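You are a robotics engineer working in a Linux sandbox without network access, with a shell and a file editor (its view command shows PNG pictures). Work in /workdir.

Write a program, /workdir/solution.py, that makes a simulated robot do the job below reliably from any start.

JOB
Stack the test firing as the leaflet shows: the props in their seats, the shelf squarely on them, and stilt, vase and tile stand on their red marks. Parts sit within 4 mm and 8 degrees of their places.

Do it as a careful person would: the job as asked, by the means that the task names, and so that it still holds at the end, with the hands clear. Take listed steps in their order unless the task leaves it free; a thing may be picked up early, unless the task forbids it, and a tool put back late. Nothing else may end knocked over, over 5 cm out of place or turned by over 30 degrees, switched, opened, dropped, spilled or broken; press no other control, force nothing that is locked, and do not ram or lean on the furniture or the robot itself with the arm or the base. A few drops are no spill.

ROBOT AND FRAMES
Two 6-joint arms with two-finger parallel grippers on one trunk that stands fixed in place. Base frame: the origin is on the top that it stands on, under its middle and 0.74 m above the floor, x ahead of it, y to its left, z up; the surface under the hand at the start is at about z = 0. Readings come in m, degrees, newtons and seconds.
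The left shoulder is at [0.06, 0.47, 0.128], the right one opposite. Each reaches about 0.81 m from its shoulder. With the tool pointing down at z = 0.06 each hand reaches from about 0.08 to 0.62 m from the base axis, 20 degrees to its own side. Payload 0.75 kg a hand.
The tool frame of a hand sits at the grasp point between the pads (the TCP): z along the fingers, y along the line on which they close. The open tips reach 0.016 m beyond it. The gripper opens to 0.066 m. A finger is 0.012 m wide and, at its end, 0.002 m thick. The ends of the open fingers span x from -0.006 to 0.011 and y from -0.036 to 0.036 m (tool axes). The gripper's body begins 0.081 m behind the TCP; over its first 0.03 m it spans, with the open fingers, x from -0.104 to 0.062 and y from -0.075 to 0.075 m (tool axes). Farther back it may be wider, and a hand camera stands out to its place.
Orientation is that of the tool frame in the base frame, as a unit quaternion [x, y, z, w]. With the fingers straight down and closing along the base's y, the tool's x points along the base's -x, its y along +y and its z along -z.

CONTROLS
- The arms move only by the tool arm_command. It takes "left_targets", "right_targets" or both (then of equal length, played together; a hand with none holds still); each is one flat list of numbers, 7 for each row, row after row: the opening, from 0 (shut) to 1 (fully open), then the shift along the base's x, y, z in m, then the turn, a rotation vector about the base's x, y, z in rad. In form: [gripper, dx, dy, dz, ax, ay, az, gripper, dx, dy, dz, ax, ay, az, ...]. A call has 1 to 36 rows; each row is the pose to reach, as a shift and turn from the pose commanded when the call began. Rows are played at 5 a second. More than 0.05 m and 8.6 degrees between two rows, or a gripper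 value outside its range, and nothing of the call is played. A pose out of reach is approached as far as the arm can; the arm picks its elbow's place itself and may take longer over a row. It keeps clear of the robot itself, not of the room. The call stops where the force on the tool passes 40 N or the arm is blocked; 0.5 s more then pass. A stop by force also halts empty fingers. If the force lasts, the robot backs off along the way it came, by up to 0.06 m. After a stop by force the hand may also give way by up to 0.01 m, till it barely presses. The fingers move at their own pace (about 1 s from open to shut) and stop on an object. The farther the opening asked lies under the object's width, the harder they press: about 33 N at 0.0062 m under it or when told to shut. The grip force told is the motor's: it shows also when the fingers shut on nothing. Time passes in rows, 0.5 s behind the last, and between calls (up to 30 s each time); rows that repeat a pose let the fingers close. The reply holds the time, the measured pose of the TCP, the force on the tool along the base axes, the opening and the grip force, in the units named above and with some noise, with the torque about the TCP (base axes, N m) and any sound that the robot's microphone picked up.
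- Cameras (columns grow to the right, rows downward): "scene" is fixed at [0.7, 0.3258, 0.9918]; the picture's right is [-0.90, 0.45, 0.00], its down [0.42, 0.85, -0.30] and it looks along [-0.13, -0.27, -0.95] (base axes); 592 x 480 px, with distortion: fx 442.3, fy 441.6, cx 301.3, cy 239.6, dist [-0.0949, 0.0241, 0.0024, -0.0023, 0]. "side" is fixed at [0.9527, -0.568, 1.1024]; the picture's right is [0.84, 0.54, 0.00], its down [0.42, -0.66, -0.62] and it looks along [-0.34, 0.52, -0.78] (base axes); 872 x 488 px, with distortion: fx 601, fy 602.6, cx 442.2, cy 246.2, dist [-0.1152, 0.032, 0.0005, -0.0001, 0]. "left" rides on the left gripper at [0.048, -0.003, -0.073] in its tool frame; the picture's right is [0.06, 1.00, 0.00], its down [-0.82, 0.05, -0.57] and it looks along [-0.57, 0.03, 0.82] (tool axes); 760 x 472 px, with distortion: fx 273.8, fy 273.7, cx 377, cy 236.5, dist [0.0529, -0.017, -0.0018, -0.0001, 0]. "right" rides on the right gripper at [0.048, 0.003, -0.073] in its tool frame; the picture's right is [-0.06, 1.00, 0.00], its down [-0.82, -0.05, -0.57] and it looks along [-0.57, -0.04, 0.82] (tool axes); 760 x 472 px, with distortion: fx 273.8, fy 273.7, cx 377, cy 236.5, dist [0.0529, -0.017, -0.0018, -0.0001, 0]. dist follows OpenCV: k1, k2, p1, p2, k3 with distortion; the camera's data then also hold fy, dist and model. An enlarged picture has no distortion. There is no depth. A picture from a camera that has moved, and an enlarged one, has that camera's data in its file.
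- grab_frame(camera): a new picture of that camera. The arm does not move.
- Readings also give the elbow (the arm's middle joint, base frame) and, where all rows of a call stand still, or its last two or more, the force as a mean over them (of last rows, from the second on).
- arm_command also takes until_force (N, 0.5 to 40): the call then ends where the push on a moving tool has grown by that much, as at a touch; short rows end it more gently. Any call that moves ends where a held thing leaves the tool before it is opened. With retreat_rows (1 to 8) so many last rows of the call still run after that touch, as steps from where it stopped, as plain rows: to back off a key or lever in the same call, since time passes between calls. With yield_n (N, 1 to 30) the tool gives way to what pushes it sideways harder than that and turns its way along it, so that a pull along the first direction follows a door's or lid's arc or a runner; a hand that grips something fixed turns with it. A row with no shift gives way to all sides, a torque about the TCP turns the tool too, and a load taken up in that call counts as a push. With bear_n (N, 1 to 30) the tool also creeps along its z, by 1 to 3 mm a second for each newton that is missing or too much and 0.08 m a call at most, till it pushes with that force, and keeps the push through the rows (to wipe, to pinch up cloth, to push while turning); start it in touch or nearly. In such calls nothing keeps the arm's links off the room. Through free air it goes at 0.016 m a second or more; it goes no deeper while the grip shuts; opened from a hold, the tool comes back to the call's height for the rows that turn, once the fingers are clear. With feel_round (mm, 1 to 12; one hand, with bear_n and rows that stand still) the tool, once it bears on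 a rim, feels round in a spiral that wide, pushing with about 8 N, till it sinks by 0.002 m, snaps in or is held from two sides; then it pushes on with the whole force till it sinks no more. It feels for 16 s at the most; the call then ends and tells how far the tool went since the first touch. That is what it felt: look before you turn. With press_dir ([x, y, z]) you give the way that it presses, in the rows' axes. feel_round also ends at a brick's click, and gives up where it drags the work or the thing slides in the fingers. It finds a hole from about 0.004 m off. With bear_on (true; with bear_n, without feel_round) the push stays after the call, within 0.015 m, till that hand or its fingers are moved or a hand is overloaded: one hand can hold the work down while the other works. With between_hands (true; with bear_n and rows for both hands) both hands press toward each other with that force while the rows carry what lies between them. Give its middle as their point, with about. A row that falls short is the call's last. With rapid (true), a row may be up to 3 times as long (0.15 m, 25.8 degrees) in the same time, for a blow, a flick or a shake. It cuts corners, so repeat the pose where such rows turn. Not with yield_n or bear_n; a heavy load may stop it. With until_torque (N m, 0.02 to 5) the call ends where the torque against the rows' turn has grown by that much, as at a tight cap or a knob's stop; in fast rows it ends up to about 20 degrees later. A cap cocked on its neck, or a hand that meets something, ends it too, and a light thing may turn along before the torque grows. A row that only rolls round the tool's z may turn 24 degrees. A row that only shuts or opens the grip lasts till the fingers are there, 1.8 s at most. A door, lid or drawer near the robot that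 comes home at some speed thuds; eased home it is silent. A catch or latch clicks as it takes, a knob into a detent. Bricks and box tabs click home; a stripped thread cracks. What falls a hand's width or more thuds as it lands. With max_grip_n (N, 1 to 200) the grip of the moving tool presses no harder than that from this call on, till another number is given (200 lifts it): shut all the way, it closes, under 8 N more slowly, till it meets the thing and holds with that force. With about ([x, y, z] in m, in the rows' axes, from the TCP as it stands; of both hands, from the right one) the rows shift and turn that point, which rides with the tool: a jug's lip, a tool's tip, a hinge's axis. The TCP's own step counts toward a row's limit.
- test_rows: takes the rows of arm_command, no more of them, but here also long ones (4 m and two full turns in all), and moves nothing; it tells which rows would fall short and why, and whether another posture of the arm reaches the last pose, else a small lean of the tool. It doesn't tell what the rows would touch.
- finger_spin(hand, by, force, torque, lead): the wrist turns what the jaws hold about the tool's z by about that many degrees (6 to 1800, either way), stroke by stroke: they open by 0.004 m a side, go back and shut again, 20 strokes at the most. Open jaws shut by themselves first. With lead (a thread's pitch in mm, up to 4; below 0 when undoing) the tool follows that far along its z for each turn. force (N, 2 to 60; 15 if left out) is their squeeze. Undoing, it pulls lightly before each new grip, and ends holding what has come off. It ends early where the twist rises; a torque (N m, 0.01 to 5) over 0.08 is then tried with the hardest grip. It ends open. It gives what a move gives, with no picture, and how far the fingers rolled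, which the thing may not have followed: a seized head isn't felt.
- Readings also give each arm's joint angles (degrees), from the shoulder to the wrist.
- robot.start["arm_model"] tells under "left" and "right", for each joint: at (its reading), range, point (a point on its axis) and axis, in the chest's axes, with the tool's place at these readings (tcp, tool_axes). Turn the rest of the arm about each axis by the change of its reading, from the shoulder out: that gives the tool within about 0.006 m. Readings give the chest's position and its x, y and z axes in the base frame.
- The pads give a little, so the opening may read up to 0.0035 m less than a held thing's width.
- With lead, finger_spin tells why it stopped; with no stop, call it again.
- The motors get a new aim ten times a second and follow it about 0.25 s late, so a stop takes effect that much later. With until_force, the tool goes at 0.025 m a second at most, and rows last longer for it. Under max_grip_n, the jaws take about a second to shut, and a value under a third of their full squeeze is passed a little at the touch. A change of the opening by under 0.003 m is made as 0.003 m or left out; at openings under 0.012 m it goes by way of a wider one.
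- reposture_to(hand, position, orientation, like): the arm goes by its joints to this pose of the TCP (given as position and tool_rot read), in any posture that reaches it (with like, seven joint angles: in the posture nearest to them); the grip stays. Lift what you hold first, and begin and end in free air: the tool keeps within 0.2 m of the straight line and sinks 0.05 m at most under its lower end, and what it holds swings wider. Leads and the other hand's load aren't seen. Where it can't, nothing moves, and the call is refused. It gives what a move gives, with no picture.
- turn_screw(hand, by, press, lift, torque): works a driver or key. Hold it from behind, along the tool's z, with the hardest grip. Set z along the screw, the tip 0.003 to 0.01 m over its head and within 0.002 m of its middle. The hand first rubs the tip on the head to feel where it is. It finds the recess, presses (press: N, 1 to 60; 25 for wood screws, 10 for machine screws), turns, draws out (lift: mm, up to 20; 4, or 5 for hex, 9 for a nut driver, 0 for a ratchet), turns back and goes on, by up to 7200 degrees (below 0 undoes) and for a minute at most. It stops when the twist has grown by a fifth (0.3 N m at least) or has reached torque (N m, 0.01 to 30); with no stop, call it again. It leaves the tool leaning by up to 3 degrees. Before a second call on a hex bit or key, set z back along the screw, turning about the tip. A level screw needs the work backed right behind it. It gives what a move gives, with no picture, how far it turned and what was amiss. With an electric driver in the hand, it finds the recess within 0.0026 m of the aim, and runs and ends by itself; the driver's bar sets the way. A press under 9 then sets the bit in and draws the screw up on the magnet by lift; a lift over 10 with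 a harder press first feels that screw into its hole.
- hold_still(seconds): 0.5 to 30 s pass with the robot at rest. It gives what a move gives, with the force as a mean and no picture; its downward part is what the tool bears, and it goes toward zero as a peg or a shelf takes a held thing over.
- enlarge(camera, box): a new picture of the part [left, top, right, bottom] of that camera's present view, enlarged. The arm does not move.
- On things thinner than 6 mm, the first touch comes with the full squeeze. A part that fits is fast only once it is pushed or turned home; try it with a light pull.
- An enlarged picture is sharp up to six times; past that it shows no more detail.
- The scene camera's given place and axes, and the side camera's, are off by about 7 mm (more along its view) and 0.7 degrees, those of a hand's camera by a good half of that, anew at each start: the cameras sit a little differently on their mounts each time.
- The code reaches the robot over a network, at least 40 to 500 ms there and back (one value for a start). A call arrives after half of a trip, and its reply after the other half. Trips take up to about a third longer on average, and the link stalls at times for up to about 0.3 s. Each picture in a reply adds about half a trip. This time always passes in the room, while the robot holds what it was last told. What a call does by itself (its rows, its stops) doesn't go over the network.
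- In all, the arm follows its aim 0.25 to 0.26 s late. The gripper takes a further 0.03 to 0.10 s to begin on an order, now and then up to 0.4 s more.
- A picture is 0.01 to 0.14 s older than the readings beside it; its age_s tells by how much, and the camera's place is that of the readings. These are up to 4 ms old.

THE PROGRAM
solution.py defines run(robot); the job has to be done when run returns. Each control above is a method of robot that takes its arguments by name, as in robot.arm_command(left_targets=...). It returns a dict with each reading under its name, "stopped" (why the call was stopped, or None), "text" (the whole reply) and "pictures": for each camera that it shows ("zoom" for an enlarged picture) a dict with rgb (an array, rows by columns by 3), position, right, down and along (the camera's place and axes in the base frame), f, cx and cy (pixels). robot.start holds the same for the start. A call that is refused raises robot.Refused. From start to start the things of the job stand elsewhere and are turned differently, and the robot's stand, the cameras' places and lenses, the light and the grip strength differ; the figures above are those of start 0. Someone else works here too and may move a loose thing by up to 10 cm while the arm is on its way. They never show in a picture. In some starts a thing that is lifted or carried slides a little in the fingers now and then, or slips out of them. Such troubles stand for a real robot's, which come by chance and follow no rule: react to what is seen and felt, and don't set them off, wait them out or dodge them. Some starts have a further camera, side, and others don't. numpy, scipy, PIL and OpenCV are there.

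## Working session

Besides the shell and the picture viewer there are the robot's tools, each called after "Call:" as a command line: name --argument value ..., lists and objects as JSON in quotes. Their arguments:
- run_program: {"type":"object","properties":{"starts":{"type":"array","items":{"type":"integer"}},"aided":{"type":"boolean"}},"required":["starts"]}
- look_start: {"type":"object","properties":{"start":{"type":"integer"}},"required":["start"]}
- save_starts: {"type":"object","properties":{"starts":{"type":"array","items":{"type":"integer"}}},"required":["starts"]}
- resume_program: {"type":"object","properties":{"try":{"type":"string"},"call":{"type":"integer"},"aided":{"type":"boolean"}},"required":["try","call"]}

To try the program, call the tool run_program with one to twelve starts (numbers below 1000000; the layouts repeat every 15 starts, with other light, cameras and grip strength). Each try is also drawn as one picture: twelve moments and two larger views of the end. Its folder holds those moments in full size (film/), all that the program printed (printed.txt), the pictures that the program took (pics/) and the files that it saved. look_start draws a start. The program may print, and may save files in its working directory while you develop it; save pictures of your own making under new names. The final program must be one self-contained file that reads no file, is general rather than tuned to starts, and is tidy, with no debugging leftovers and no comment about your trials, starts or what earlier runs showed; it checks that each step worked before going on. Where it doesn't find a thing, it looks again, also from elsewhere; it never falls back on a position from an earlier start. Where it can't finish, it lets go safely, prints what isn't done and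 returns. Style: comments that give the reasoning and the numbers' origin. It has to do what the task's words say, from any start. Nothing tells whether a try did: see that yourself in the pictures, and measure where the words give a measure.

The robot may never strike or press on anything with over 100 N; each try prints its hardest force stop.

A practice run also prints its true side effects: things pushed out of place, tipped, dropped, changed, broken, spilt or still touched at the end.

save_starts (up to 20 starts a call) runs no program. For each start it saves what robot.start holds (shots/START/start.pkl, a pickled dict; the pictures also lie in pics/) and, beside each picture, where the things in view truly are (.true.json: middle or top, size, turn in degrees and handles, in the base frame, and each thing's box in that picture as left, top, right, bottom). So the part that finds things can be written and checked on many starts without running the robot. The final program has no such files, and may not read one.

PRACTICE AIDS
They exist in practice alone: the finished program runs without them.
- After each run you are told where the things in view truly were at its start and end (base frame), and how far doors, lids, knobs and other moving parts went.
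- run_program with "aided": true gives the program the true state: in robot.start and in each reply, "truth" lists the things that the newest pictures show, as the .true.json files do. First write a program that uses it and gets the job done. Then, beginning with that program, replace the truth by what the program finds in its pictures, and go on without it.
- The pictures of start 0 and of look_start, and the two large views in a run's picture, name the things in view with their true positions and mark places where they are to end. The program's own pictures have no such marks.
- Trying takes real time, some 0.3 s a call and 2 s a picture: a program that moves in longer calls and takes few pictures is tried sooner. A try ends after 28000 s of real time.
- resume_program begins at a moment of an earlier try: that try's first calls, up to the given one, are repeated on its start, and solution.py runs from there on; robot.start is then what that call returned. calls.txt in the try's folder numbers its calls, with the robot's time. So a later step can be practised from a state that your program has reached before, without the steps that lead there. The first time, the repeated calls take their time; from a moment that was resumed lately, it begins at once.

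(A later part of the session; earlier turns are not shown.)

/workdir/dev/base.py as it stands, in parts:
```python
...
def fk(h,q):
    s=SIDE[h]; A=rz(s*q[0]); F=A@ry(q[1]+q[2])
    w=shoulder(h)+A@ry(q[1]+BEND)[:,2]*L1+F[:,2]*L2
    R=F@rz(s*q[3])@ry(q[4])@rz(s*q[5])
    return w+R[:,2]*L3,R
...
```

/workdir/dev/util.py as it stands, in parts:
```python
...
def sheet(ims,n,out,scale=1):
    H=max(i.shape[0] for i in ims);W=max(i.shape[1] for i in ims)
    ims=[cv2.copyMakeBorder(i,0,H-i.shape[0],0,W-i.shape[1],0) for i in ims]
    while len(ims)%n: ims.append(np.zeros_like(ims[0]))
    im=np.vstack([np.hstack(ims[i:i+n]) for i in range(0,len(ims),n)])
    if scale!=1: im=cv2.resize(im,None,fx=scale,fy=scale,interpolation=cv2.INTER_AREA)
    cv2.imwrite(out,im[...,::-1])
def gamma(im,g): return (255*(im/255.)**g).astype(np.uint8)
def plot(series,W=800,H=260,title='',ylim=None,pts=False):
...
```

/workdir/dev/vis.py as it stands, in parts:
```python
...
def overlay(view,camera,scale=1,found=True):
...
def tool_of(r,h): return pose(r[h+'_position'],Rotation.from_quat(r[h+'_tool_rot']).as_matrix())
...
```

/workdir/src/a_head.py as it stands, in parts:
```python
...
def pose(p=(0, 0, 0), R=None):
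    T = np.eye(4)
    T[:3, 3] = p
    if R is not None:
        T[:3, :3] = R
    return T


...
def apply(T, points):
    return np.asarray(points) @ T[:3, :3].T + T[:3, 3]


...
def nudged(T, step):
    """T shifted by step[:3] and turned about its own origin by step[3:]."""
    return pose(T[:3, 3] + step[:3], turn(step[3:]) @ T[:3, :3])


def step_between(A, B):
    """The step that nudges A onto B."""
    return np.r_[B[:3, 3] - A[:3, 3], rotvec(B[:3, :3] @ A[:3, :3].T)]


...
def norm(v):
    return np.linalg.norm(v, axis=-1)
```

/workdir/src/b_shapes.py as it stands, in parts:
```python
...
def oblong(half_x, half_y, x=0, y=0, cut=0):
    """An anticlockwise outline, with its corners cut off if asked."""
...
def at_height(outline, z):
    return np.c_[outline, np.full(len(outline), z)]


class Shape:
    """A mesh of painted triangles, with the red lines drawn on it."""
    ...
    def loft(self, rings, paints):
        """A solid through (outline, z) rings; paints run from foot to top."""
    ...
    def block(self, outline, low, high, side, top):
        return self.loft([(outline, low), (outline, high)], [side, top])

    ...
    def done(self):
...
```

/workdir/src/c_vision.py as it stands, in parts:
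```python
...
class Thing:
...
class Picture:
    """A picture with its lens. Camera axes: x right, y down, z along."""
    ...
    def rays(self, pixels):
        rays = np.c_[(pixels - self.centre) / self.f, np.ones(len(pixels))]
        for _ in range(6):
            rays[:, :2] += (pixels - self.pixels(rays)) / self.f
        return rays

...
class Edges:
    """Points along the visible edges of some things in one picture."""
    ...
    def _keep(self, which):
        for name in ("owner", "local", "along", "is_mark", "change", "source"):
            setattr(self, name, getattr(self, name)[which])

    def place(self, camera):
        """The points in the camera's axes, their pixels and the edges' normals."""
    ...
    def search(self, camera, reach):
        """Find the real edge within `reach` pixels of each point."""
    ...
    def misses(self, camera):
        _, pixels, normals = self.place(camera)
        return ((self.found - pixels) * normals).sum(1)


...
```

View /workdir/v/a.png

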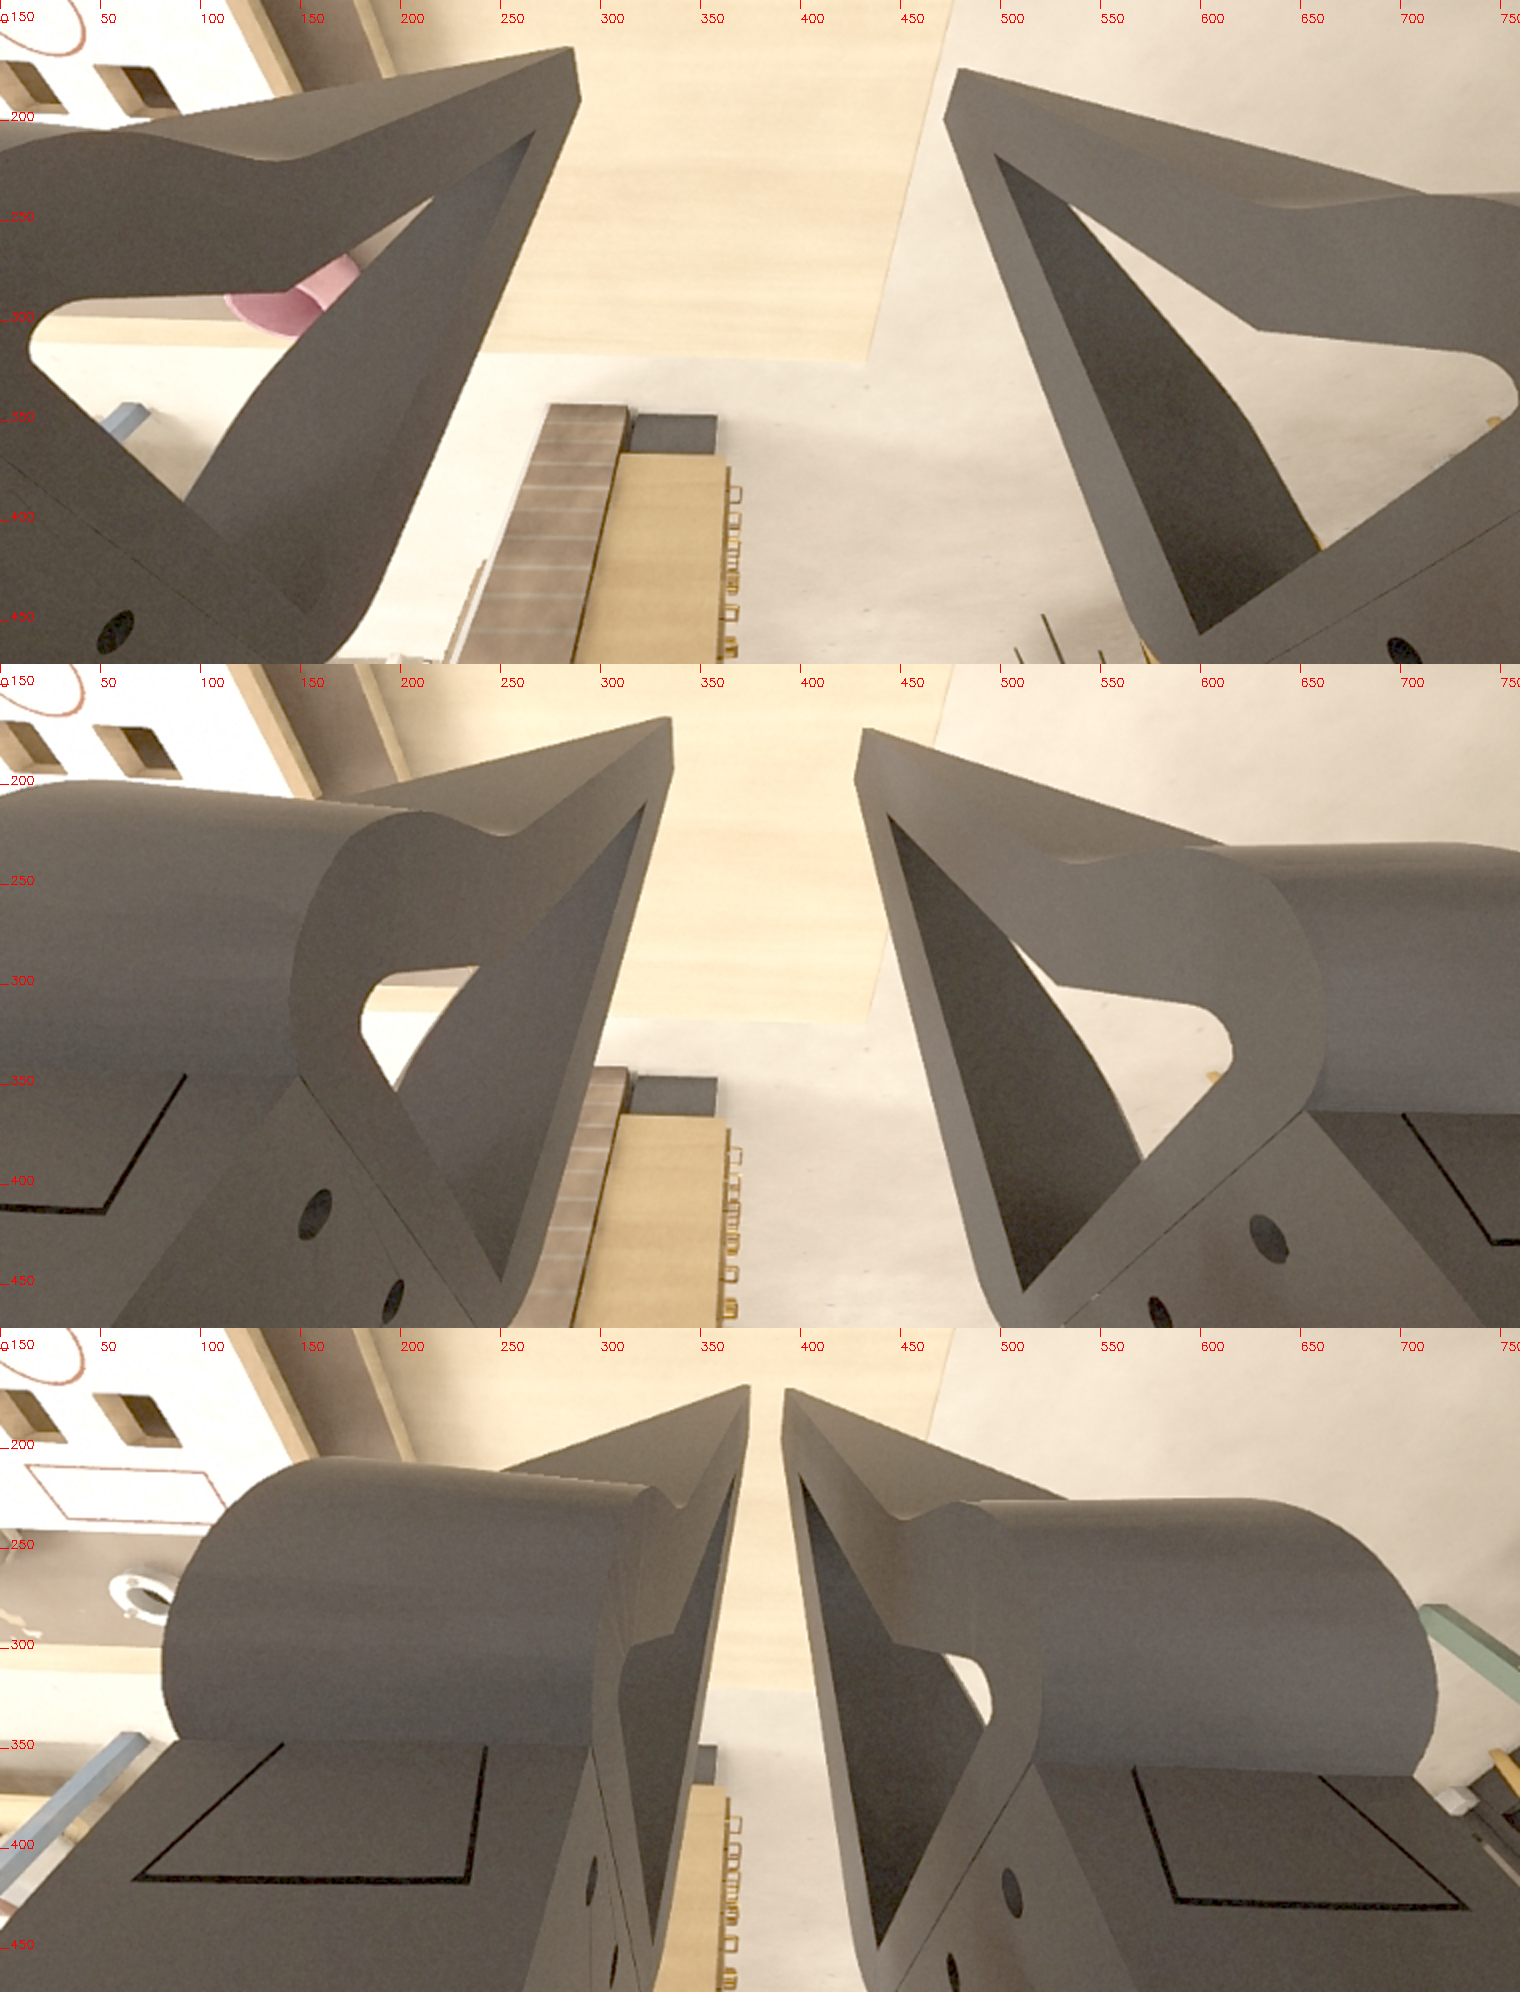

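```bash
cd /workdir/dev && cat > calibf.py <<'EOF'
exec(open('vis.py').read())
F=dict(ax=6.5,bx=-4.5,t=2,ax2=14,bx2=-12,in2=1.5,t2=9,z=16,i=0)
Z2=-12
def mk(F):
    S={}
    for sgn in (-1,1):
        rings=[]
        for ax,bx,i,t,z in ((F['ax2'],F['bx2'],F['in2'],F['t2'],Z2),(F['ax'],F['bx'],F['i'],F['t'],F['z'])):
            o=np.array([(ax,i),(ax,i+t),(bx,i+t),(bx,i)])*(1,sgn)
            rings.append((o[::sgn],z))
        S[sgn]=Shape().loft(rings,['black','black']).done()
    return S
back=Thing('back',Shape().block(oblong(900,900),300,310,'table','table').done(),pose())
V=[]
for st in (0,1,2,3,5,8,9,10,11,12,13,14):
    L={e['name']:e for e in pickle.load(open(f'../runs/011_start{st}/log.pkl','rb'))}
    for h in ('left','right'):
        pics=[Picture(L[f'{h}_{g}_z']['pic']) for g in (1,0.5,0.1)]
        T=tool_of(L[f'{h}_1']['r'],h); M=inv(T)@Picture(L[f'{h}_1']['pic']).told
        if st!=10:
            for p in pics: p.rgb=None
        V.append(dict(key=(st,h),pics=pics,M0=M,M=M.copy(),w=[L[f'{h}_{g}']['r'][h+'_grip_width'] for g in (1,0.5,0.1)]))
def fing(S,w): return [Thing('f',S[s],pose((0,s*w/2,0))) for s in (-1,1)]
cd=np.r_[[4*MM]*3,[0.4*DEG]*3]
S=mk(F)
for v in V:
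    f=fing(S,v['w'][0]); v['M']=fit(v['pics'][:1],v['M'],cd,[back]+f,{t:None for t in f},(50,40,30,20,12,8,5,5))
keys=[k for k in F if k not in('z',)]
def lines_of(sh): return sh.points[sh.edges]
for it,reach in enumerate((12,12,8,8,5,4,3,3,3,3,3,3)):
    S=mk(F); L0={n:lines_of(s) for n,s in S.items()}
    dS=[{n:(lines_of(s)-L0[n])/0.01 for n,s in mk({**F,k:F[k]+0.01}).items()} for k in keys]
    n=len(keys); N=n+6*len(V); H=np.zeros((N,N)); g=np.zeros(N); H[:n,:n]=np.eye(n)/3**2; rms=[]
    for a,v in enumerate(V):
        sl=np.r_[np.arange(n),n+6*a+np.arange(6)]; cam=v['M']; v['views']=[]
        d=step_between(v['M0'],cam); H[sl[n:],sl[n:]]+=cd**-2; g[sl[n:]]-=d*cd**-2
        for pic,w_ in zip(v['pics'],v['w']):
            f=fing(S,w_); view=Edges(pic,cam,[back]+f,f,8); view._keep(view.local[:,2]>(Z2+1)*MM); view.search(cam,reach); v['views'].append(view)
            points,pixels,normals=view.place(cam); miss=view.misses(cam)
            w=view.weight/(1+(miss/(0.35*reach))**2)**2/1.5**2
            pull=np.c_[normals,-(normals*points[:,:2]).sum(1)/points[:,2]]; pull=(pull*pic.f[0]/points[:,2:])@cam[:3,:3].T
            wd=apply(cam,points); J=np.zeros((len(miss),n+6)); J[:,n:]=-np.c_[pull,np.cross(wd-cam[:3,3],pull)]
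            for k,s in ((1,-1),(2,1)):
                m=view.owner==k; e=view.source[m,0].astype(int); ff=view.source[m,1:]
                for j in range(n):
                    dd=dS[j][s]; J[m,j]=((dd[e,0]*(1-ff)+dd[e,1]*ff)*pull[m]).sum(1)
            H[np.ix_(sl,sl)]+=J.T@(J*w[:,None]); g[sl]+=J.T@(miss*w); rms.append(np.median(np.abs(miss)))
    st=np.linalg.solve(H,g); sg=np.sqrt(np.diag(np.linalg.inv(H)))
    for k,s in zip(keys,st): F[k]=float(F[k]+s)
    for a,v in enumerate(V): v['M']=nudged(v['M'],st[n+6*a:n+6*a+6])
    print(it,np.mean(rms),np.max(rms),np.abs(st[:n]).max(),flush=True)
print(', '.join(f'{k}={F[k]:.2f}({s:.2f})' for k,s in zip(keys,sg)))
d=np.array([step_between(v['M0'],v['M']) for v in V])/np.r_[[MM]*3,[DEG]*3]
print(d); print(d.mean(0),d.std(0), sg[n:n+6]/np.r_[[MM]*3,[DEG]*3])
print([ (v['key'],v['M0'][:3,3]/MM) for v in V[:6]])
v=[v for v in V if v['key']==(10,'left')][0]
sheet([overlay(w,v['M']) for w in v['views']],2,'../v/a.png')
pickle.dump({v['key']:v['M'] for v in V},open('mounts.pkl','wb'))
# bulge from hand-picked pixels of start 10, left
L={e['name']:e for e in pickle.load(open(f'../runs/011_start10/log.pkl','rb'))}; P=Picture(L['left_1']['pic'])
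def tri(obs):
    A=np.zeros((3,3));b=np.zeros(3)
    for (u,vv),s,w in obs:
        r=v['M'][:3,:3]@P.rays(np.array([[u,vv]],float))[0]; r/=norm(r); o=v['M'][:3,3]-(0,s*w/2,0); r=r*(1,s,1); o=o*(1,s,1)
        Q=np.eye(3)-np.outer(r,r); A+=Q; b+=Q@o
    return np.linalg.solve(A,b)/MM
print('notch',tri([((137,220),-1,.066),((250,226),-1,.033),((340,230),-1,.006),((645,244),1,.066),((535,240),1,.033),((452,236),1,.006)]))
print('bulge top inner',tri([((62,205),-1,.066),((210,214),-1,.033),((324,220),-1,.006),((722,238),1,.066),((590,231),1,.033),((482,227),1,.006)]))
print('bulge end inner',tri([((151,346),-1,.033),((296,350),-1,.006),((652,363),1,.033),((517,357),1,.006)]))
print('bulge end outer',tri([((90,346),-1,.006),((706,364),1,.006)]))
print('bulge top outer',tri([((45,198),-1,.033),((170,204),-1,.006),((725,229),1,.033),((615,225),1,.006)]))
print('bulge side outer',tri([((81,305),-1,.006),((718,322),1,.006)]))
print('bulge side inner',tri([((145,310),-1,.033),((662,325),1,.033),((521,320),1,.006)]))
print('hole low',tri([((250,449),-1,.033),((326,448),-1,.006),((600,457),1,.066),((512,453),1,.033),((439,450),1,.006)]))
EOF
python calibf.py
```

```text
0 2.077180688306049 6.343247193347499 2.324981545374641
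1 0.639976825943003 9.82298096160933 0.7216409815989477
2 0.4335909600318879 3.169598917646597 0.0731293427889291
3 0.4125755396638398 3.2444796646945218 0.009909731725276974
4 0.3552498221699014 2.042613222596078 0.01691241488454325
5 0.33173415715414123 1.7395567660412548 0.015162395993181397
6 0.31159914732796756 1.292618462294599 0.020019382637499063
7 0.3074654325036421 1.1479487683384655 0.008912088591343069
8 0.30794231604171085 1.262660031036529 0.0033084006627645906
9 0.30505250121781224 1.2514012274938384 0.002636744430980655
10 0.30524316551405994 1.2680657949308545 0.001225765806699696
11 0.30302372196741395 1.2363587956567543 0.001155446997863622
ax=8.23(0.72), bx=-1.81(0.73), t=1.64(0.05), ax2=13.62(0.72), bx2=-11.92(0.72), in2=2.72(0.02), t2=11.57(0.11), i=-0.09(0.01)
[[  0.67  -0.06  -4.85  -0.1    0.16  -0.07]
 [  0.3   -3.32   1.95  -0.26  -0.04   0.  ]
 [ -0.98   0.96  -2.72   0.5    0.23  -0.57]
 [ -5.76   0.29  -2.66   0.24   0.11  -0.02]
 [  3.63   2.67  -1.18   0.21  -0.12   0.18]
 [  0.97   2.58  -7.6   -0.15  -0.24   0.31]
 [ -7.5    0.06   2.9    0.08   0.01  -0.34]
 [ -1.74   0.88   4.01   0.41   0.09   0.42]
 [ -0.38  -4.98   1.75  -0.16   0.05   0.02]
 [ -3.82  -2.58  -0.07   0.22   0.11   0.06]
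 [  0.59  -2.76   1.61   0.07   0.04  -0.24]
 [  2.39  -4.07   5.16  -0.25  -0.16  -0.21]
 [ -0.07  -5.04  -1.9    0.13  -0.13   0.27]
 [  3.37   3.81  -8.     0.1   -0.04   0.09]
 [ -2.47  -0.25  -1.34  -0.03  -0.     0.16]
 [ -2.45  -0.19  -7.2    0.35  -0.13   0.58]
 [  1.04   5.96 -11.56  -0.35  -0.2    0.98]
 [ -2.12  -1.43  -0.53  -0.02  -0.11   0.17]
 [  2.13  -3.16   2.23   0.22  -0.12   0.21]
 [  1.93   1.46   1.92   0.51   0.17   0.17]
 [  6.07  -5.14  -7.79   0.19  -0.01  -0.23]
 [ -0.08   0.38   4.19  -0.05   0.17  -0.51]
 [ -1.06  -0.88   4.97  -0.27  -0.08   0.07]
 [  5.35  -0.05  -6.93   0.28  -0.1   -0.23]]
[-0.   -0.62 -1.4   0.08 -0.01  0.05] [3.11 2.81 4.68 0.24 0.13 0.33] [0.74 0.21 0.15 0.1  0.15 0.07]
[((0, 'left'), array([ 47.57,  -4.44, -73.33])), ((0, 'right'), array([ 48.19,   3.72, -72.76])), ((1, 'left'), array([ 45.92,  -3.48, -73.14])), ((1, 'right'), array([ 48.8 ,   2.82, -72.97])), ((2, 'left'), array([ 45.98,  -4.11, -73.86])), ((2, 'right'), array([ 49.09,   3.07, -73.27]))]
notch [ 19.36   5.89 -39.22]
bulge top inner [ 25.32   7.03 -45.74]
bulge end inner [ 18.32   8.14 -58.94]
bulge end outer [ 18.64  26.83 -59.13]
bulge top outer [ 25.43  25.85 -44.08]
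bulge side outer [ 22.5   27.01 -57.3 ]
bulge side inner [ 22.52   7.57 -57.77]
hole low [-17.56   7.34 -55.55]
```

View /workdir/v/a.png

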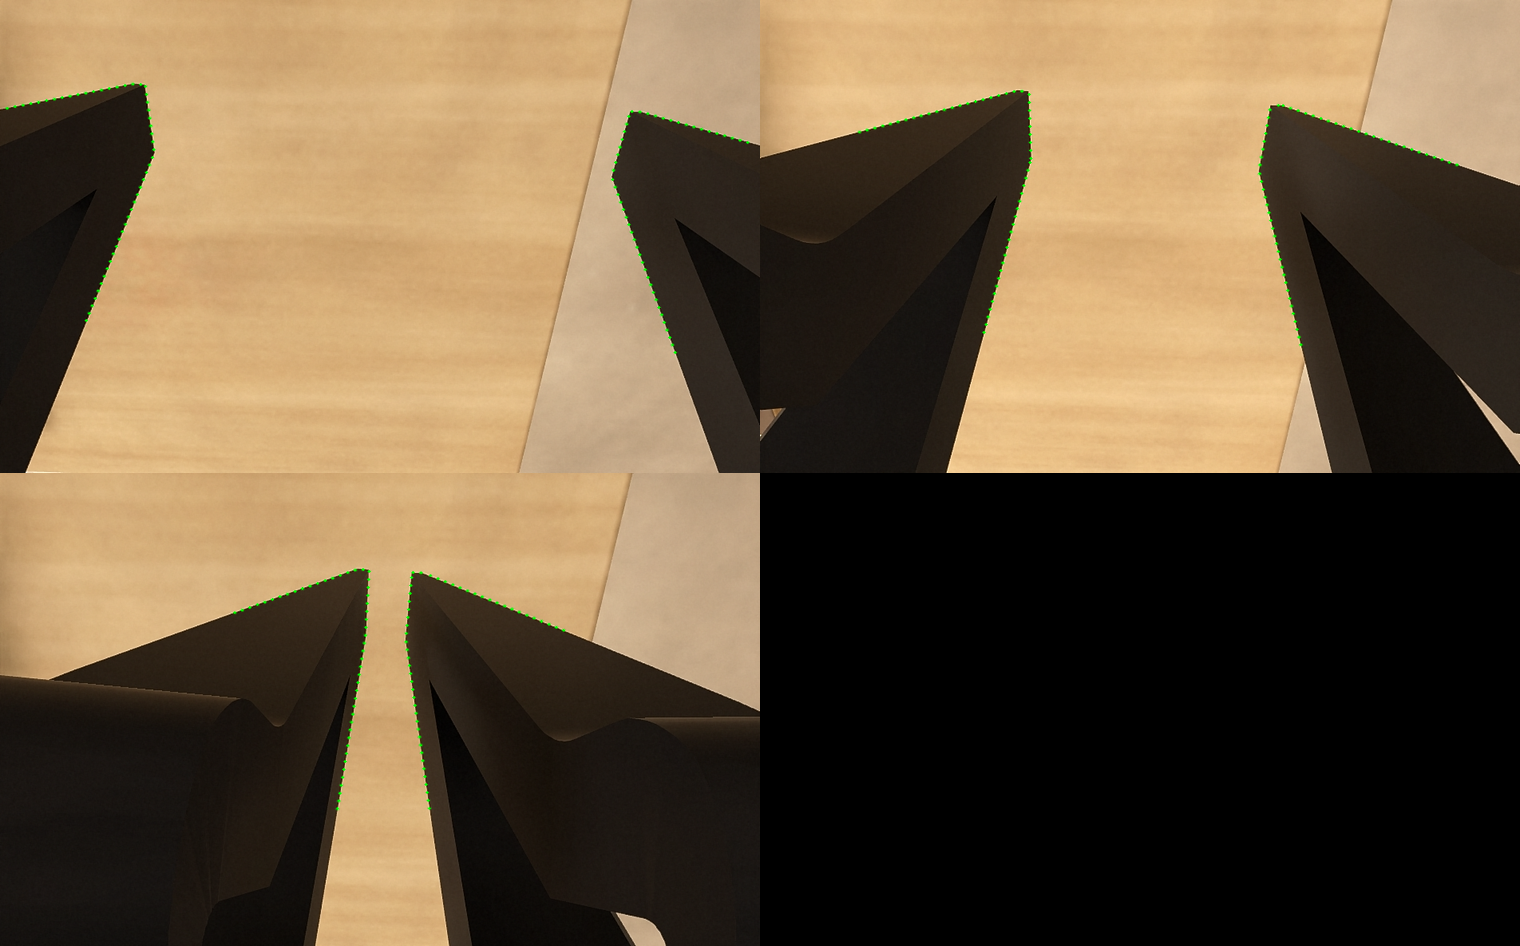

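```bash
cd /workdir/dev && cat > t5.py <<'EOF'
exec(open('vis.py').read())
cams=pickle.load(open('cams.pkl','rb'))
ims=[]
def show(st,n,lines,z=True):
    L={e['name']:e for e in pickle.load(open(f'../runs/010_start{st}/log.pkl','rb'))}
    P=Picture(L[n+('_z' if z else '')]['pic']); im=gamma(P.rgb,0.8).copy(); c=inv(cams[st,n])
    for l in lines:
        px=P.pixels(apply(c,np.array(l)*MM)); cv2.polylines(im,[(px*16).astype(np.int32)],False,(0,255,255),1,cv2.LINE_AA,4)
    ims.append(im)
sp=[[(540+16*np.cos(a),250+16*np.sin(a),21.3),(540+16*np.cos(a),250+16*np.sin(a),26)] for a in np.radians([60,180,300])]
def box(x,y,hx,hy,z0,z1):
    o=oblong(hx,hy,x,y); o=np.r_[o,o[:1]]
    return [at_height(o,z0),at_height(o,z1)]+[[(*p,z0),(*p,z1)] for p in o[:4]]
b=box(400,325+68,50,7,12,42)+box(400,325-68,50,7,12,42)
show(6,'left_stilt',sp); show(4,'left_stilt',sp); show(6,'left_shelfside',b); show(6,'left_bowlside',b,False); show(6,'right_tiles',box(370,-90,12.7,50,12,26)); show(4,'right_stand',box(370,-90,12.7,50,12,26),False)
sheet(ims,2,'../v/a.png')
EOF
python t5.py
```

```text
(no output)
```

View /workdir/v/a.png

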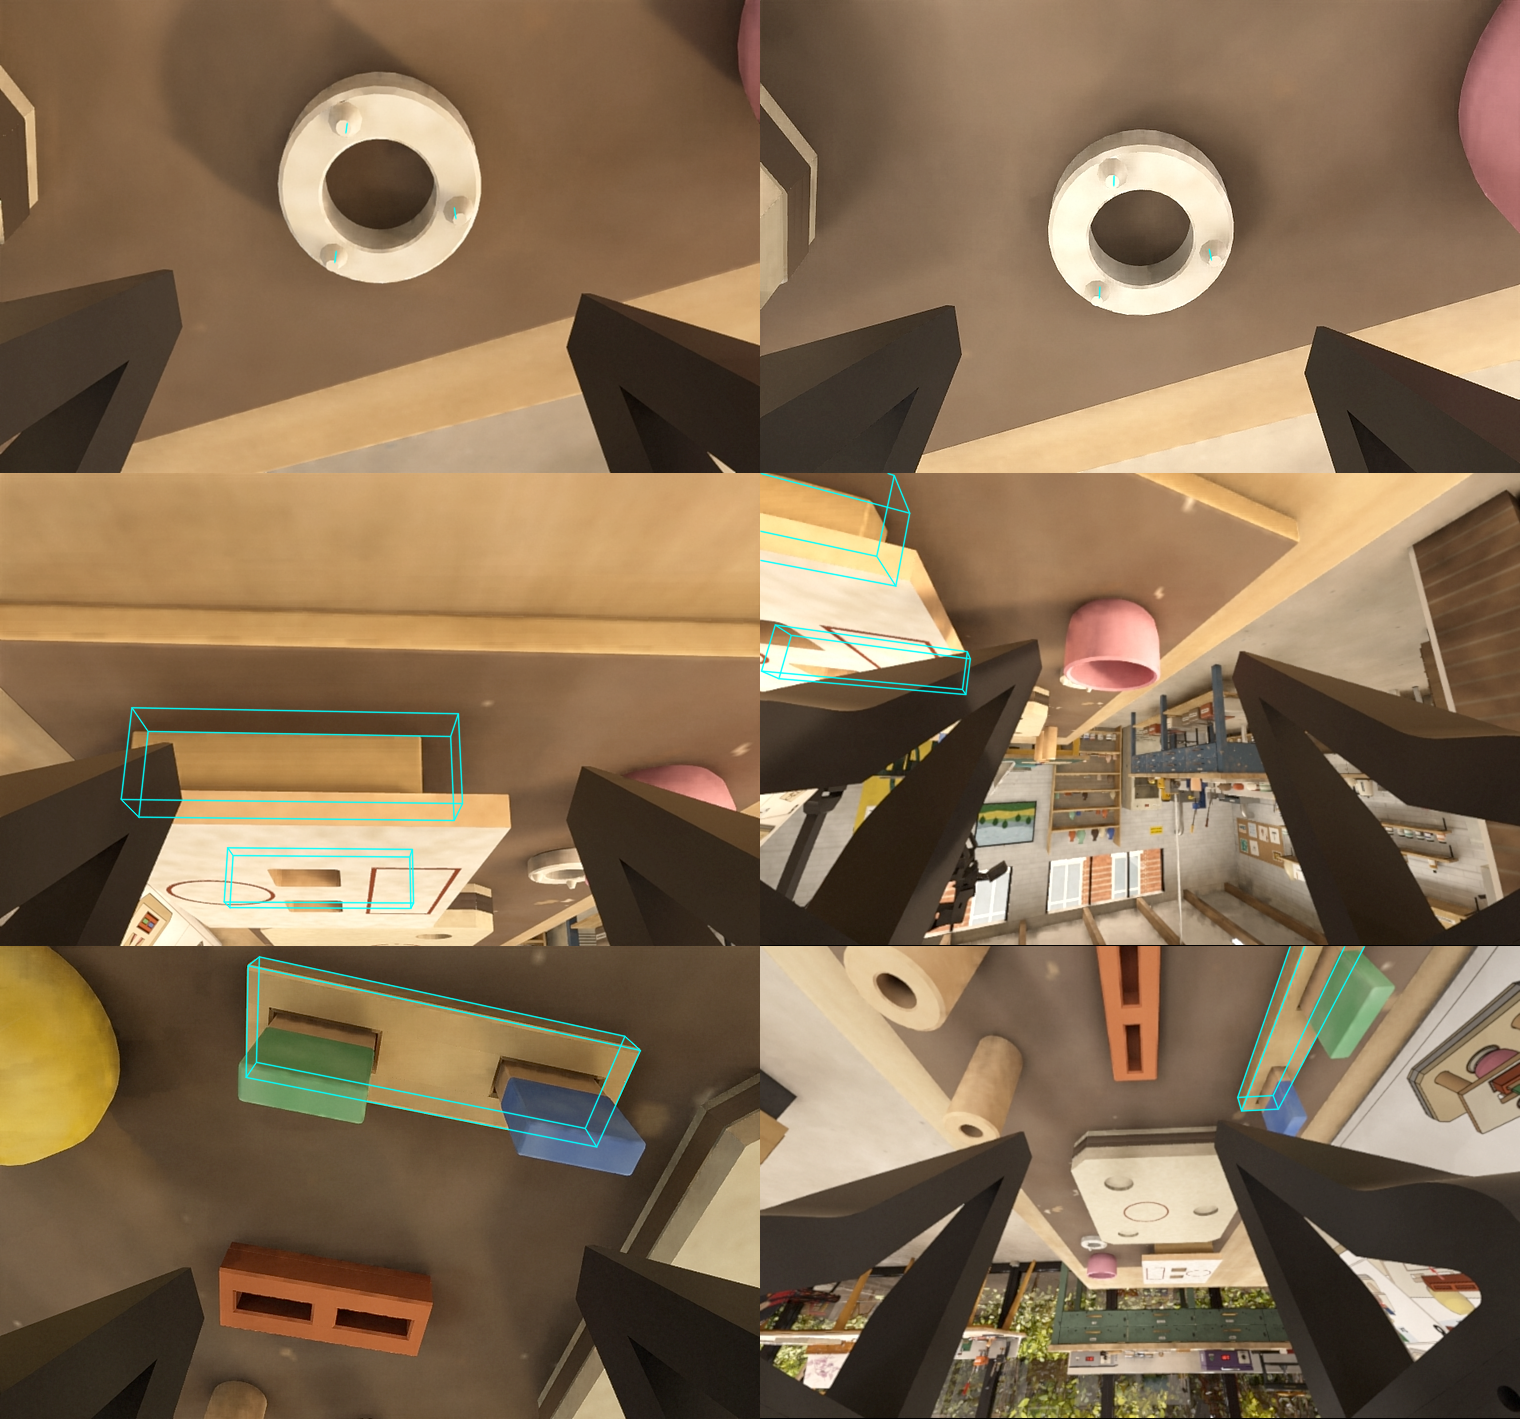

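```bash
cd /workdir/dev && python - <<'EOF'
import pickle,numpy as np
for st in range(15):
    s=pickle.load(open(f'../shots/{st}/start.pkl','rb'))
    if st==0: print(s.keys()); print(s['arm_model']); print(s['text'][:900])
    p=s['pictures']['scene']
    print(st,s['chest position'],s['chest axes'][0],s['left_position'],s['right_position'],np.round(p['position'],2),np.round(p['along'],2),round(p['f']),p['rgb'].shape)
EOF
cat e2.py e3.py; tail -5 ../runs/011_start0/calls.txt
```

```text
dict_keys(['stopped', 'text', 'time', 'left_position', 'left_tool_rot', 'left_wrist_force', 'left_moment', 'left_grip_width', 'left_grasp_force', 'left_joint angles', 'left_elbow', 'right_position', 'right_tool_rot', 'right_wrist_force', 'right_moment', 'right_grip_width', 'right_grasp_force', 'right_joint angles', 'right_elbow', 'chest position', 'chest axes', 'pictures', 'arm_model'])
{'left': {'at': [50.6, 9.46, 0.0, 77.14, 0.08, 94.7, 50.18], 'range': [[-175.0, 175.0], [-104.0, 70.0], [0.0, 0.0], [2.0, 178.0], [-175.0, 175.0], [-105.0, 126.0], [-175.0, 175.0]], 'point': [[0.06, 0.47, -0.048], [0.06, 0.47, 0.0], [0.06, 0.47, 0.0], [0.1286, 0.3865, 0.2862], [0.2553, 0.2322, 0.298], [0.3187, 0.1551, 0.304], [0.3171, 0.1569, 0.1992]], 'axis': [[0.0, 0.0, -1.0], [0.7727, 0.6348, 0.0], [0.0, 0.0, 0.0], [0.7727, 0.6348, 0.0], [-0.6337, 0.7713, -0.0593], [0.7728, 0.6347, -0.0014], [0.0155, -0.0167, 0.9997]], 'slides': [False, False, False, False, False, False, False], 'tcp': [0.3157, 0.1584, 0.1043], 'tool_axes': [[-0.9999, 0.0064, 0.0148], [0.0067, 0.9998, 0.0166], [-0.0147, 0.0167, -0.9998]]}, 'right': {'at': [50.04, 5.32, 0.0, 82.57, 0.08, 93.41, 49.7], 'range': [[-175.0, 175.0], [-104.0, 70.0], [0.0, 0.0], [2.0, 178.0], [-175.0, 175.0], [-105.0, 126.0], [-175.0, 175.0]], 'point': [[0.06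, -0.47, -0.048], [0.06, -0.47, 0.0], [0.06, -0.47, 0.0], [0.1159, -0.4032, 0.2932], [0.2443, -0.25, 0.3006], [0.3085, -0.1734, 0.3043], [0.3069, -0.1752, 0.1996]], 'axis': [[0.0, 0.0, 1.0], [-0.7665, 0.6422, 0.0], [0.0, 0.0, 0.0], [-0.7665, 0.6422, 0.0], [0.6418, 0.766, 0.0369], [-0.7665, 0.6422, 0.0013], [-0.0155, -0.0165, -0.9997]], 'slides': [False, False, False, False, False, False, False], 'tcp': [0.3055, -0.1767, 0.1046], 'tool_axes': [[-0.9999, -0.0051, 0.0148], [-0.0053, 0.9999, -0.0164], [-0.0147, -0.0165, -0.9998]]}}
time: 0.0
left_position: [0.3156, 0.1586, 0.2323]
left_tool_rot: [0.004, 1.0, 0.009, -0.007]
left_wrist_force: [1.1, 0.4, 0.5]
left_moment: [0.0, 0.0, 0.0]
left_grip_width: 0.066
left_grasp_force: 0.2
left_joint angles: [50.6, 9.5, 0.0, 77.1, 0.1, 94.7, 50.2]
left_elbow: [0.129, 0.3859, 0.4139]
right_position: [0.3054, -0.1769, 0.2326]
right_tool_rot: [-0.003, 1.0, -0.008, -0.007]
right_wrist_force: [-0.3, 0.5, -0.8]
right_moment: [0.02, -0.02, -0.01]
right_grip_width: 0.066
right_grasp_force: 0.0
right_joint angles: [50.0, 5.3, 0.0, 82.6, 0.1, 93.4, 49.7]
right_elbow: [0.1158, -0.4031, 0.4211]
chest position: [-0.0002, -0.0, 0.128]
chest axes: [[1.0, -0.0002, 0.0], [0.0002, 1.0, 0.0], [0.0, 0.0, 1.0]]
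0 [-0.0002, -0.0, 0.128] [1.0, -0.0002, 0.0] [0.3156, 0.1586, 0.2323] [0.3054, -0.1769, 0.2326] [0.7  0.33 0.99] [-0.13 -0.27 -0.95] 442 (480, 592, 3)
1 [0.0, 0.0001, 0.1281] [1.0, -0.0002, 0.0] [0.3332, 0.1152, 0.2312] [0.3274, -0.1293, 0.2319] [0.69 0.12 1.03] [-0.12 -0.08 -0.99] 422 (480, 592, 3)
2 [0.0, -0.0, 0.128] [1.0, -0.0002, 0.0] [0.271, 0.1016, 0.2774] [0.3205, -0.1465, 0.2322] [0.7  0.22 1.01] [-0.14 -0.17 -0.98] 392 (480, 592, 3)
3 [0.0002, -0.0, 0.128] [1.0, -0.0002, 0.0] [0.2766, 0.0835, 0.2768] [0.323, -0.1411, 0.2324] [0.7  0.28 1.01] [-0.15 -0.24 -0.96] 409 (480, 592, 3)
4 [0.0002, 0.0001, 0.1281] [1.0, -0.0002, 0.0] [0.2726, 0.096, 0.2779] [0.3134, -0.1617, 0.2323] [0.45 0.07 1.04] [ 0.1  -0.   -0.99] 517 (480, 592, 3)
5 [-0.0001, -0.0, 0.128] [1.0, -0.0002, 0.0] [0.3171, 0.1556, 0.2323] [0.314, -0.1605, 0.2329] [0.71 0.28 1.01] [-0.13 -0.22 -0.97] 446 (480, 592, 3)
6 [0.0001, -0.0001, 0.1279] [1.0, -0.0002, 0.0] [0.3356, 0.1084, 0.2312] [0.3207, -0.1454, 0.232] [0.71 0.27 1.02] [-0.15 -0.24 -0.96] 425 (480, 592, 3)
7 [-0.0001, 0.0001, 0.128] [1.0, -0.0002, 0.0] [0.336, 0.1085, 0.2312] [0.3044, -0.1803, 0.2827] [0.78 0.02 1.  ] [-0.25  0.06 -0.97] 492 (480, 592, 3)
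8 [-0.0001, 0.0, 0.1281] [1.0, -0.0002, 0.0] [0.3405, 0.0933, 0.2316] [0.3058, -0.1753, 0.2558] [ 0.68 -0.05  1.02] [-0.08  0.16 -0.98] 396 (480, 592, 3)
9 [-0.0002, -0.0001, 0.1281] [1.0, -0.0002, 0.0] [0.3381, 0.1018, 0.2313] [0.3064, -0.1756, 0.2612] [0.69 0.1  1.04] [-0.13 -0.07 -0.99] 433 (480, 592, 3)
10 [0.0, 0.0, 0.1279] [1.0, -0.0002, 0.0] [0.2804, 0.0684, 0.2824] [0.3354, -0.2495, 0.2335] [0.75 0.04 1.01] [-0.2  -0.09 -0.98] 437 (480, 592, 3)
11 [-0.0001, -0.0, 0.1282] [1.0, -0.0002, 0.0] [0.3158, 0.158, 0.2328] [0.3194, -0.1482, 0.233] [0.84 0.28 1.33] [-0.22 -0.17 -0.96] 582 (480, 592, 3)
12 [-0.0001, -0.0001, 0.1282] [1.0, -0.0002, 0.0] [0.3205, 0.1492, 0.2325] [0.308, -0.1719, 0.2667] [0.71 0.12 1.04] [-0.15 -0.09 -0.98] 432 (480, 592, 3)
13 [-0.0001, -0.0, 0.1281] [1.0, -0.0002, 0.0] [0.3405, 0.0929, 0.2313] [0.3295, -0.1236, 0.2322] [0.71 0.17 1.01] [-0.14 -0.12 -0.98] 396 (480, 592, 3)
14 [-0.0001, 0.0001, 0.1279] [1.0, -0.0002, 0.0] [0.3255, 0.1366, 0.2318] [0.3261, -0.1324, 0.2323] [0.69 0.26 1.01] [-0.14 -0.21 -0.97] 406 (480, 592, 3)
def run(robot):
    b=B(robot); t0=time.time(); rng=np.random.default_rng(0); D=[]
    b.go('right',[0.36,-0.45,0.26],ori())
    h='left'
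    P=np.array([0.45,0.12,0.2]); R=ori(-42,25)
    b.r=robot.reposture_to(hand=h,position=P.tolist(),orientation=Rot.from_matrix(R).as_quat().tolist()); 
    cmd=[P,R]; q0=ik(h,P,R); S=np.array([1,1,-1,1,1,-1])
    def rec(tag):
        p,Rr=b.pose(h); D.append((tag,b.r['time'],ik(h,*cmd),ik(h,p,Rr),b.r[h+'_joint angles'],b.r[h+'_wrist_force'],cmd[0],p))
    def toq(qs,tag):
        rows=[]
        for q in qs:
            p,Rr=fk(h,q); rows+=[1,*(p-cmd[0]),*Rot.from_matrix(Rr@cmd[1].T).as_rotvec()]
        b.r=robot.arm_command(left_targets=[float(v) for v in rows]); cmd[:]=[p,Rr]; rec(tag)
    rec('init')
    for amp in (2,0,-2,0.0):
        toq([q0+S*np.radians(amp)]*1,'step')
        for i in range(14):
            b.r=robot.hold_still(seconds=0.5); rec('hold')
    x=0
    for tgt in (2,-2,2,-2):
        while abs(x-tgt)>1e-6:
            x+=0.2*np.sign(tgt-x); toq([q0+S*np.radians(x)],'ramp')
    for k in range(12):
        qt=q0+np.radians(rng.uniform(-1,1,6))
        n=10
        toq([qt]+[qt+S*np.radians(1.6)*(1-i/n)*(-1)**i for i in range(n+1)],'dither')
        b.r=robot.hold_still(seconds=1); rec('hold')
    pickle.dump(D,open('log.pkl','wb')); print('real',time.time()-t0)
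def run(robot):
    b=B(robot); t0=time.time(); rng=np.random.default_rng(0); D=[]
    b.go('right',[0.36,-0.45,0.26],ori())
    h='left'
    P=np.array([0.45,0.12,0.2]); R=ori(-42,25)
    b.r=robot.reposture_to(hand=h,position=P.tolist(),orientation=Rot.from_matrix(R).as_quat().tolist())
    cmd=[P,R]; q0=ik(h,P,R); S=np.array([1,1,-1,1,1,-1])
    def rec(tag):
        p,Rr=b.pose(h); D.append((tag,b.r['time'],ik(h,*cmd),ik(h,p,Rr),b.r[h+'_joint angles'],b.r[h+'_wrist_force'],cmd[0],p))
    def toq(qs,tag,**kw):
        rows=[]
        for q in qs:
            p,Rr=fk(h,q); rows+=[1,*(p-cmd[0]),*Rot.from_matrix(Rr@cmd[1].T).as_rotvec()]
        b.r=robot.arm_command(left_targets=[float(v) for v in rows],**kw); cmd[:]=[p,Rr]; rec(tag)
    n=10
    toq([q0]+[q0+S*np.radians(1.6)*(1-i/n)*(-1)**i for i in range(n+1)],'dither')
    for k in range(20): toq([q0],'same')
    for k in range(20): toq([q0+S*np.radians(0.005)*(-1)**k],'tiny')
    for k in range(20): toq([q0+S*np.radians(0.05)*(-1)**k],'small')
    for k in range(20): toq([q0+S*np.radians(0.05)*(-1)**k]*4,'small+hold')
    for k in range(20): toq([q0+S*np.radians(0.05)*(-1)**k],'small until',until_force=20)
    for k in range(20): toq([q0+S*np.radians(1.0),q0],'back')
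    for k in range(20): toq([q0+S*np.radians(x) for x in (1,1,0.8,0.6,0.4,0.2,0.1,0,0,0)],'back slow')
    pickle.dump(D,open('log.pkl','wb')); print('real',time.time()-t0)
19 18.1 s arm_command
20 18.2 s grab_frame
21 18.3 s enlarge
22 18.6 s grab_frame
23 18.8 s enlarge
```

```bash
cd /workdir/dev && python - <<'EOF'
from util import *
import base
ims=[]
for st in (3,7):
    D=pickle.load(open(f'../runs/008_start{st}/log.pkl','rb'))
    e=np.array([d[7]-base.fk('left',D[0][2])[0] for d in D])*1e3
    q=np.degrees(np.array([d[3]-D[0][2] for d in D]))
    x=np.arange(len(D))
    ims.append(plot([(x,e[:,k]) for k in range(3)],title=f'{st} xyz mm: same,tiny,small,small+hold,small until,back,back slow'))
    ims.append(plot([(x,q[:,k]) for k in range(6)],title='joints deg'))
    if st==3: print([round(b[1]-a[1],1) for a,b in zip(D,D[1:])][::10])
sheet(ims,2,'../v/a.png')
EOF
```

```text
[1.1, 1.4, 1.4, 1.0, 1.3, 1.3, 1.1, 1.0, 1.3, 1.1, 1.1, 1.0, 1.1, 3.4, 3.2, 3.2]
```

View /workdir/v/a.png

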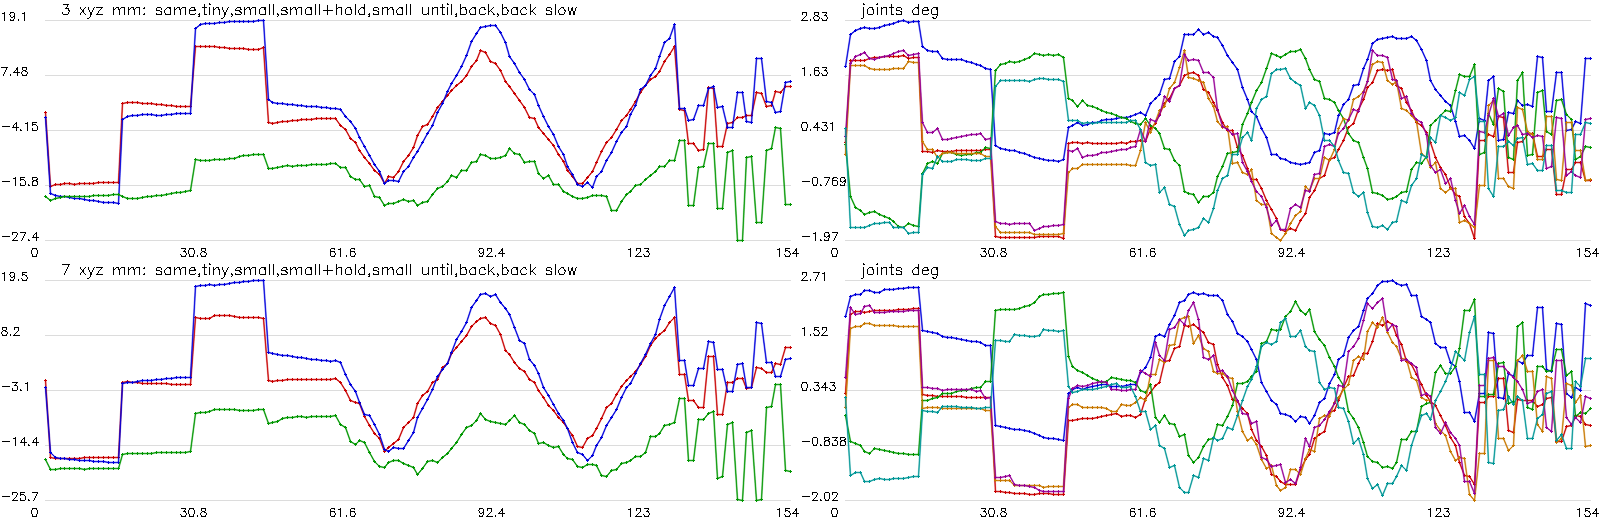

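```bash
cd /workdir/dev && python - <<'EOF'
from util import *
import base
ims=[]
D=pickle.load(open(f'../runs/009_start7/log.pkl','rb'))
e=np.array([d[7]-base.fk('left',D[0][2])[0] for d in D])*1e3
q=np.degrees(np.array([d[3]-D[0][2] for d in D]))
x=np.arange(len(D))
ims.append(plot([(x,e[:,k]-e[0,k]) for k in range(3)],W=1400,H=330,title=f'xyz mm: same,tiny,small,small+hold,small until,back,back slow'))
ims.append(plot([(x,q[:,k]) for k in range(6)],W=1400,H=400,title='joints deg r b g orange purple cyan'))
print([round(b[1]-a[1],1) for a,b in zip(D,D[1:])][::10])
sheet(ims,1,'../v/a.png')
EOF
```

```text
[0.8, 0.8, 0.8, 0.8, 0.9, 0.8, 1.4, 1.4, 0.8, 0.8, 1.0, 1.1, 2.6, 2.8]
```

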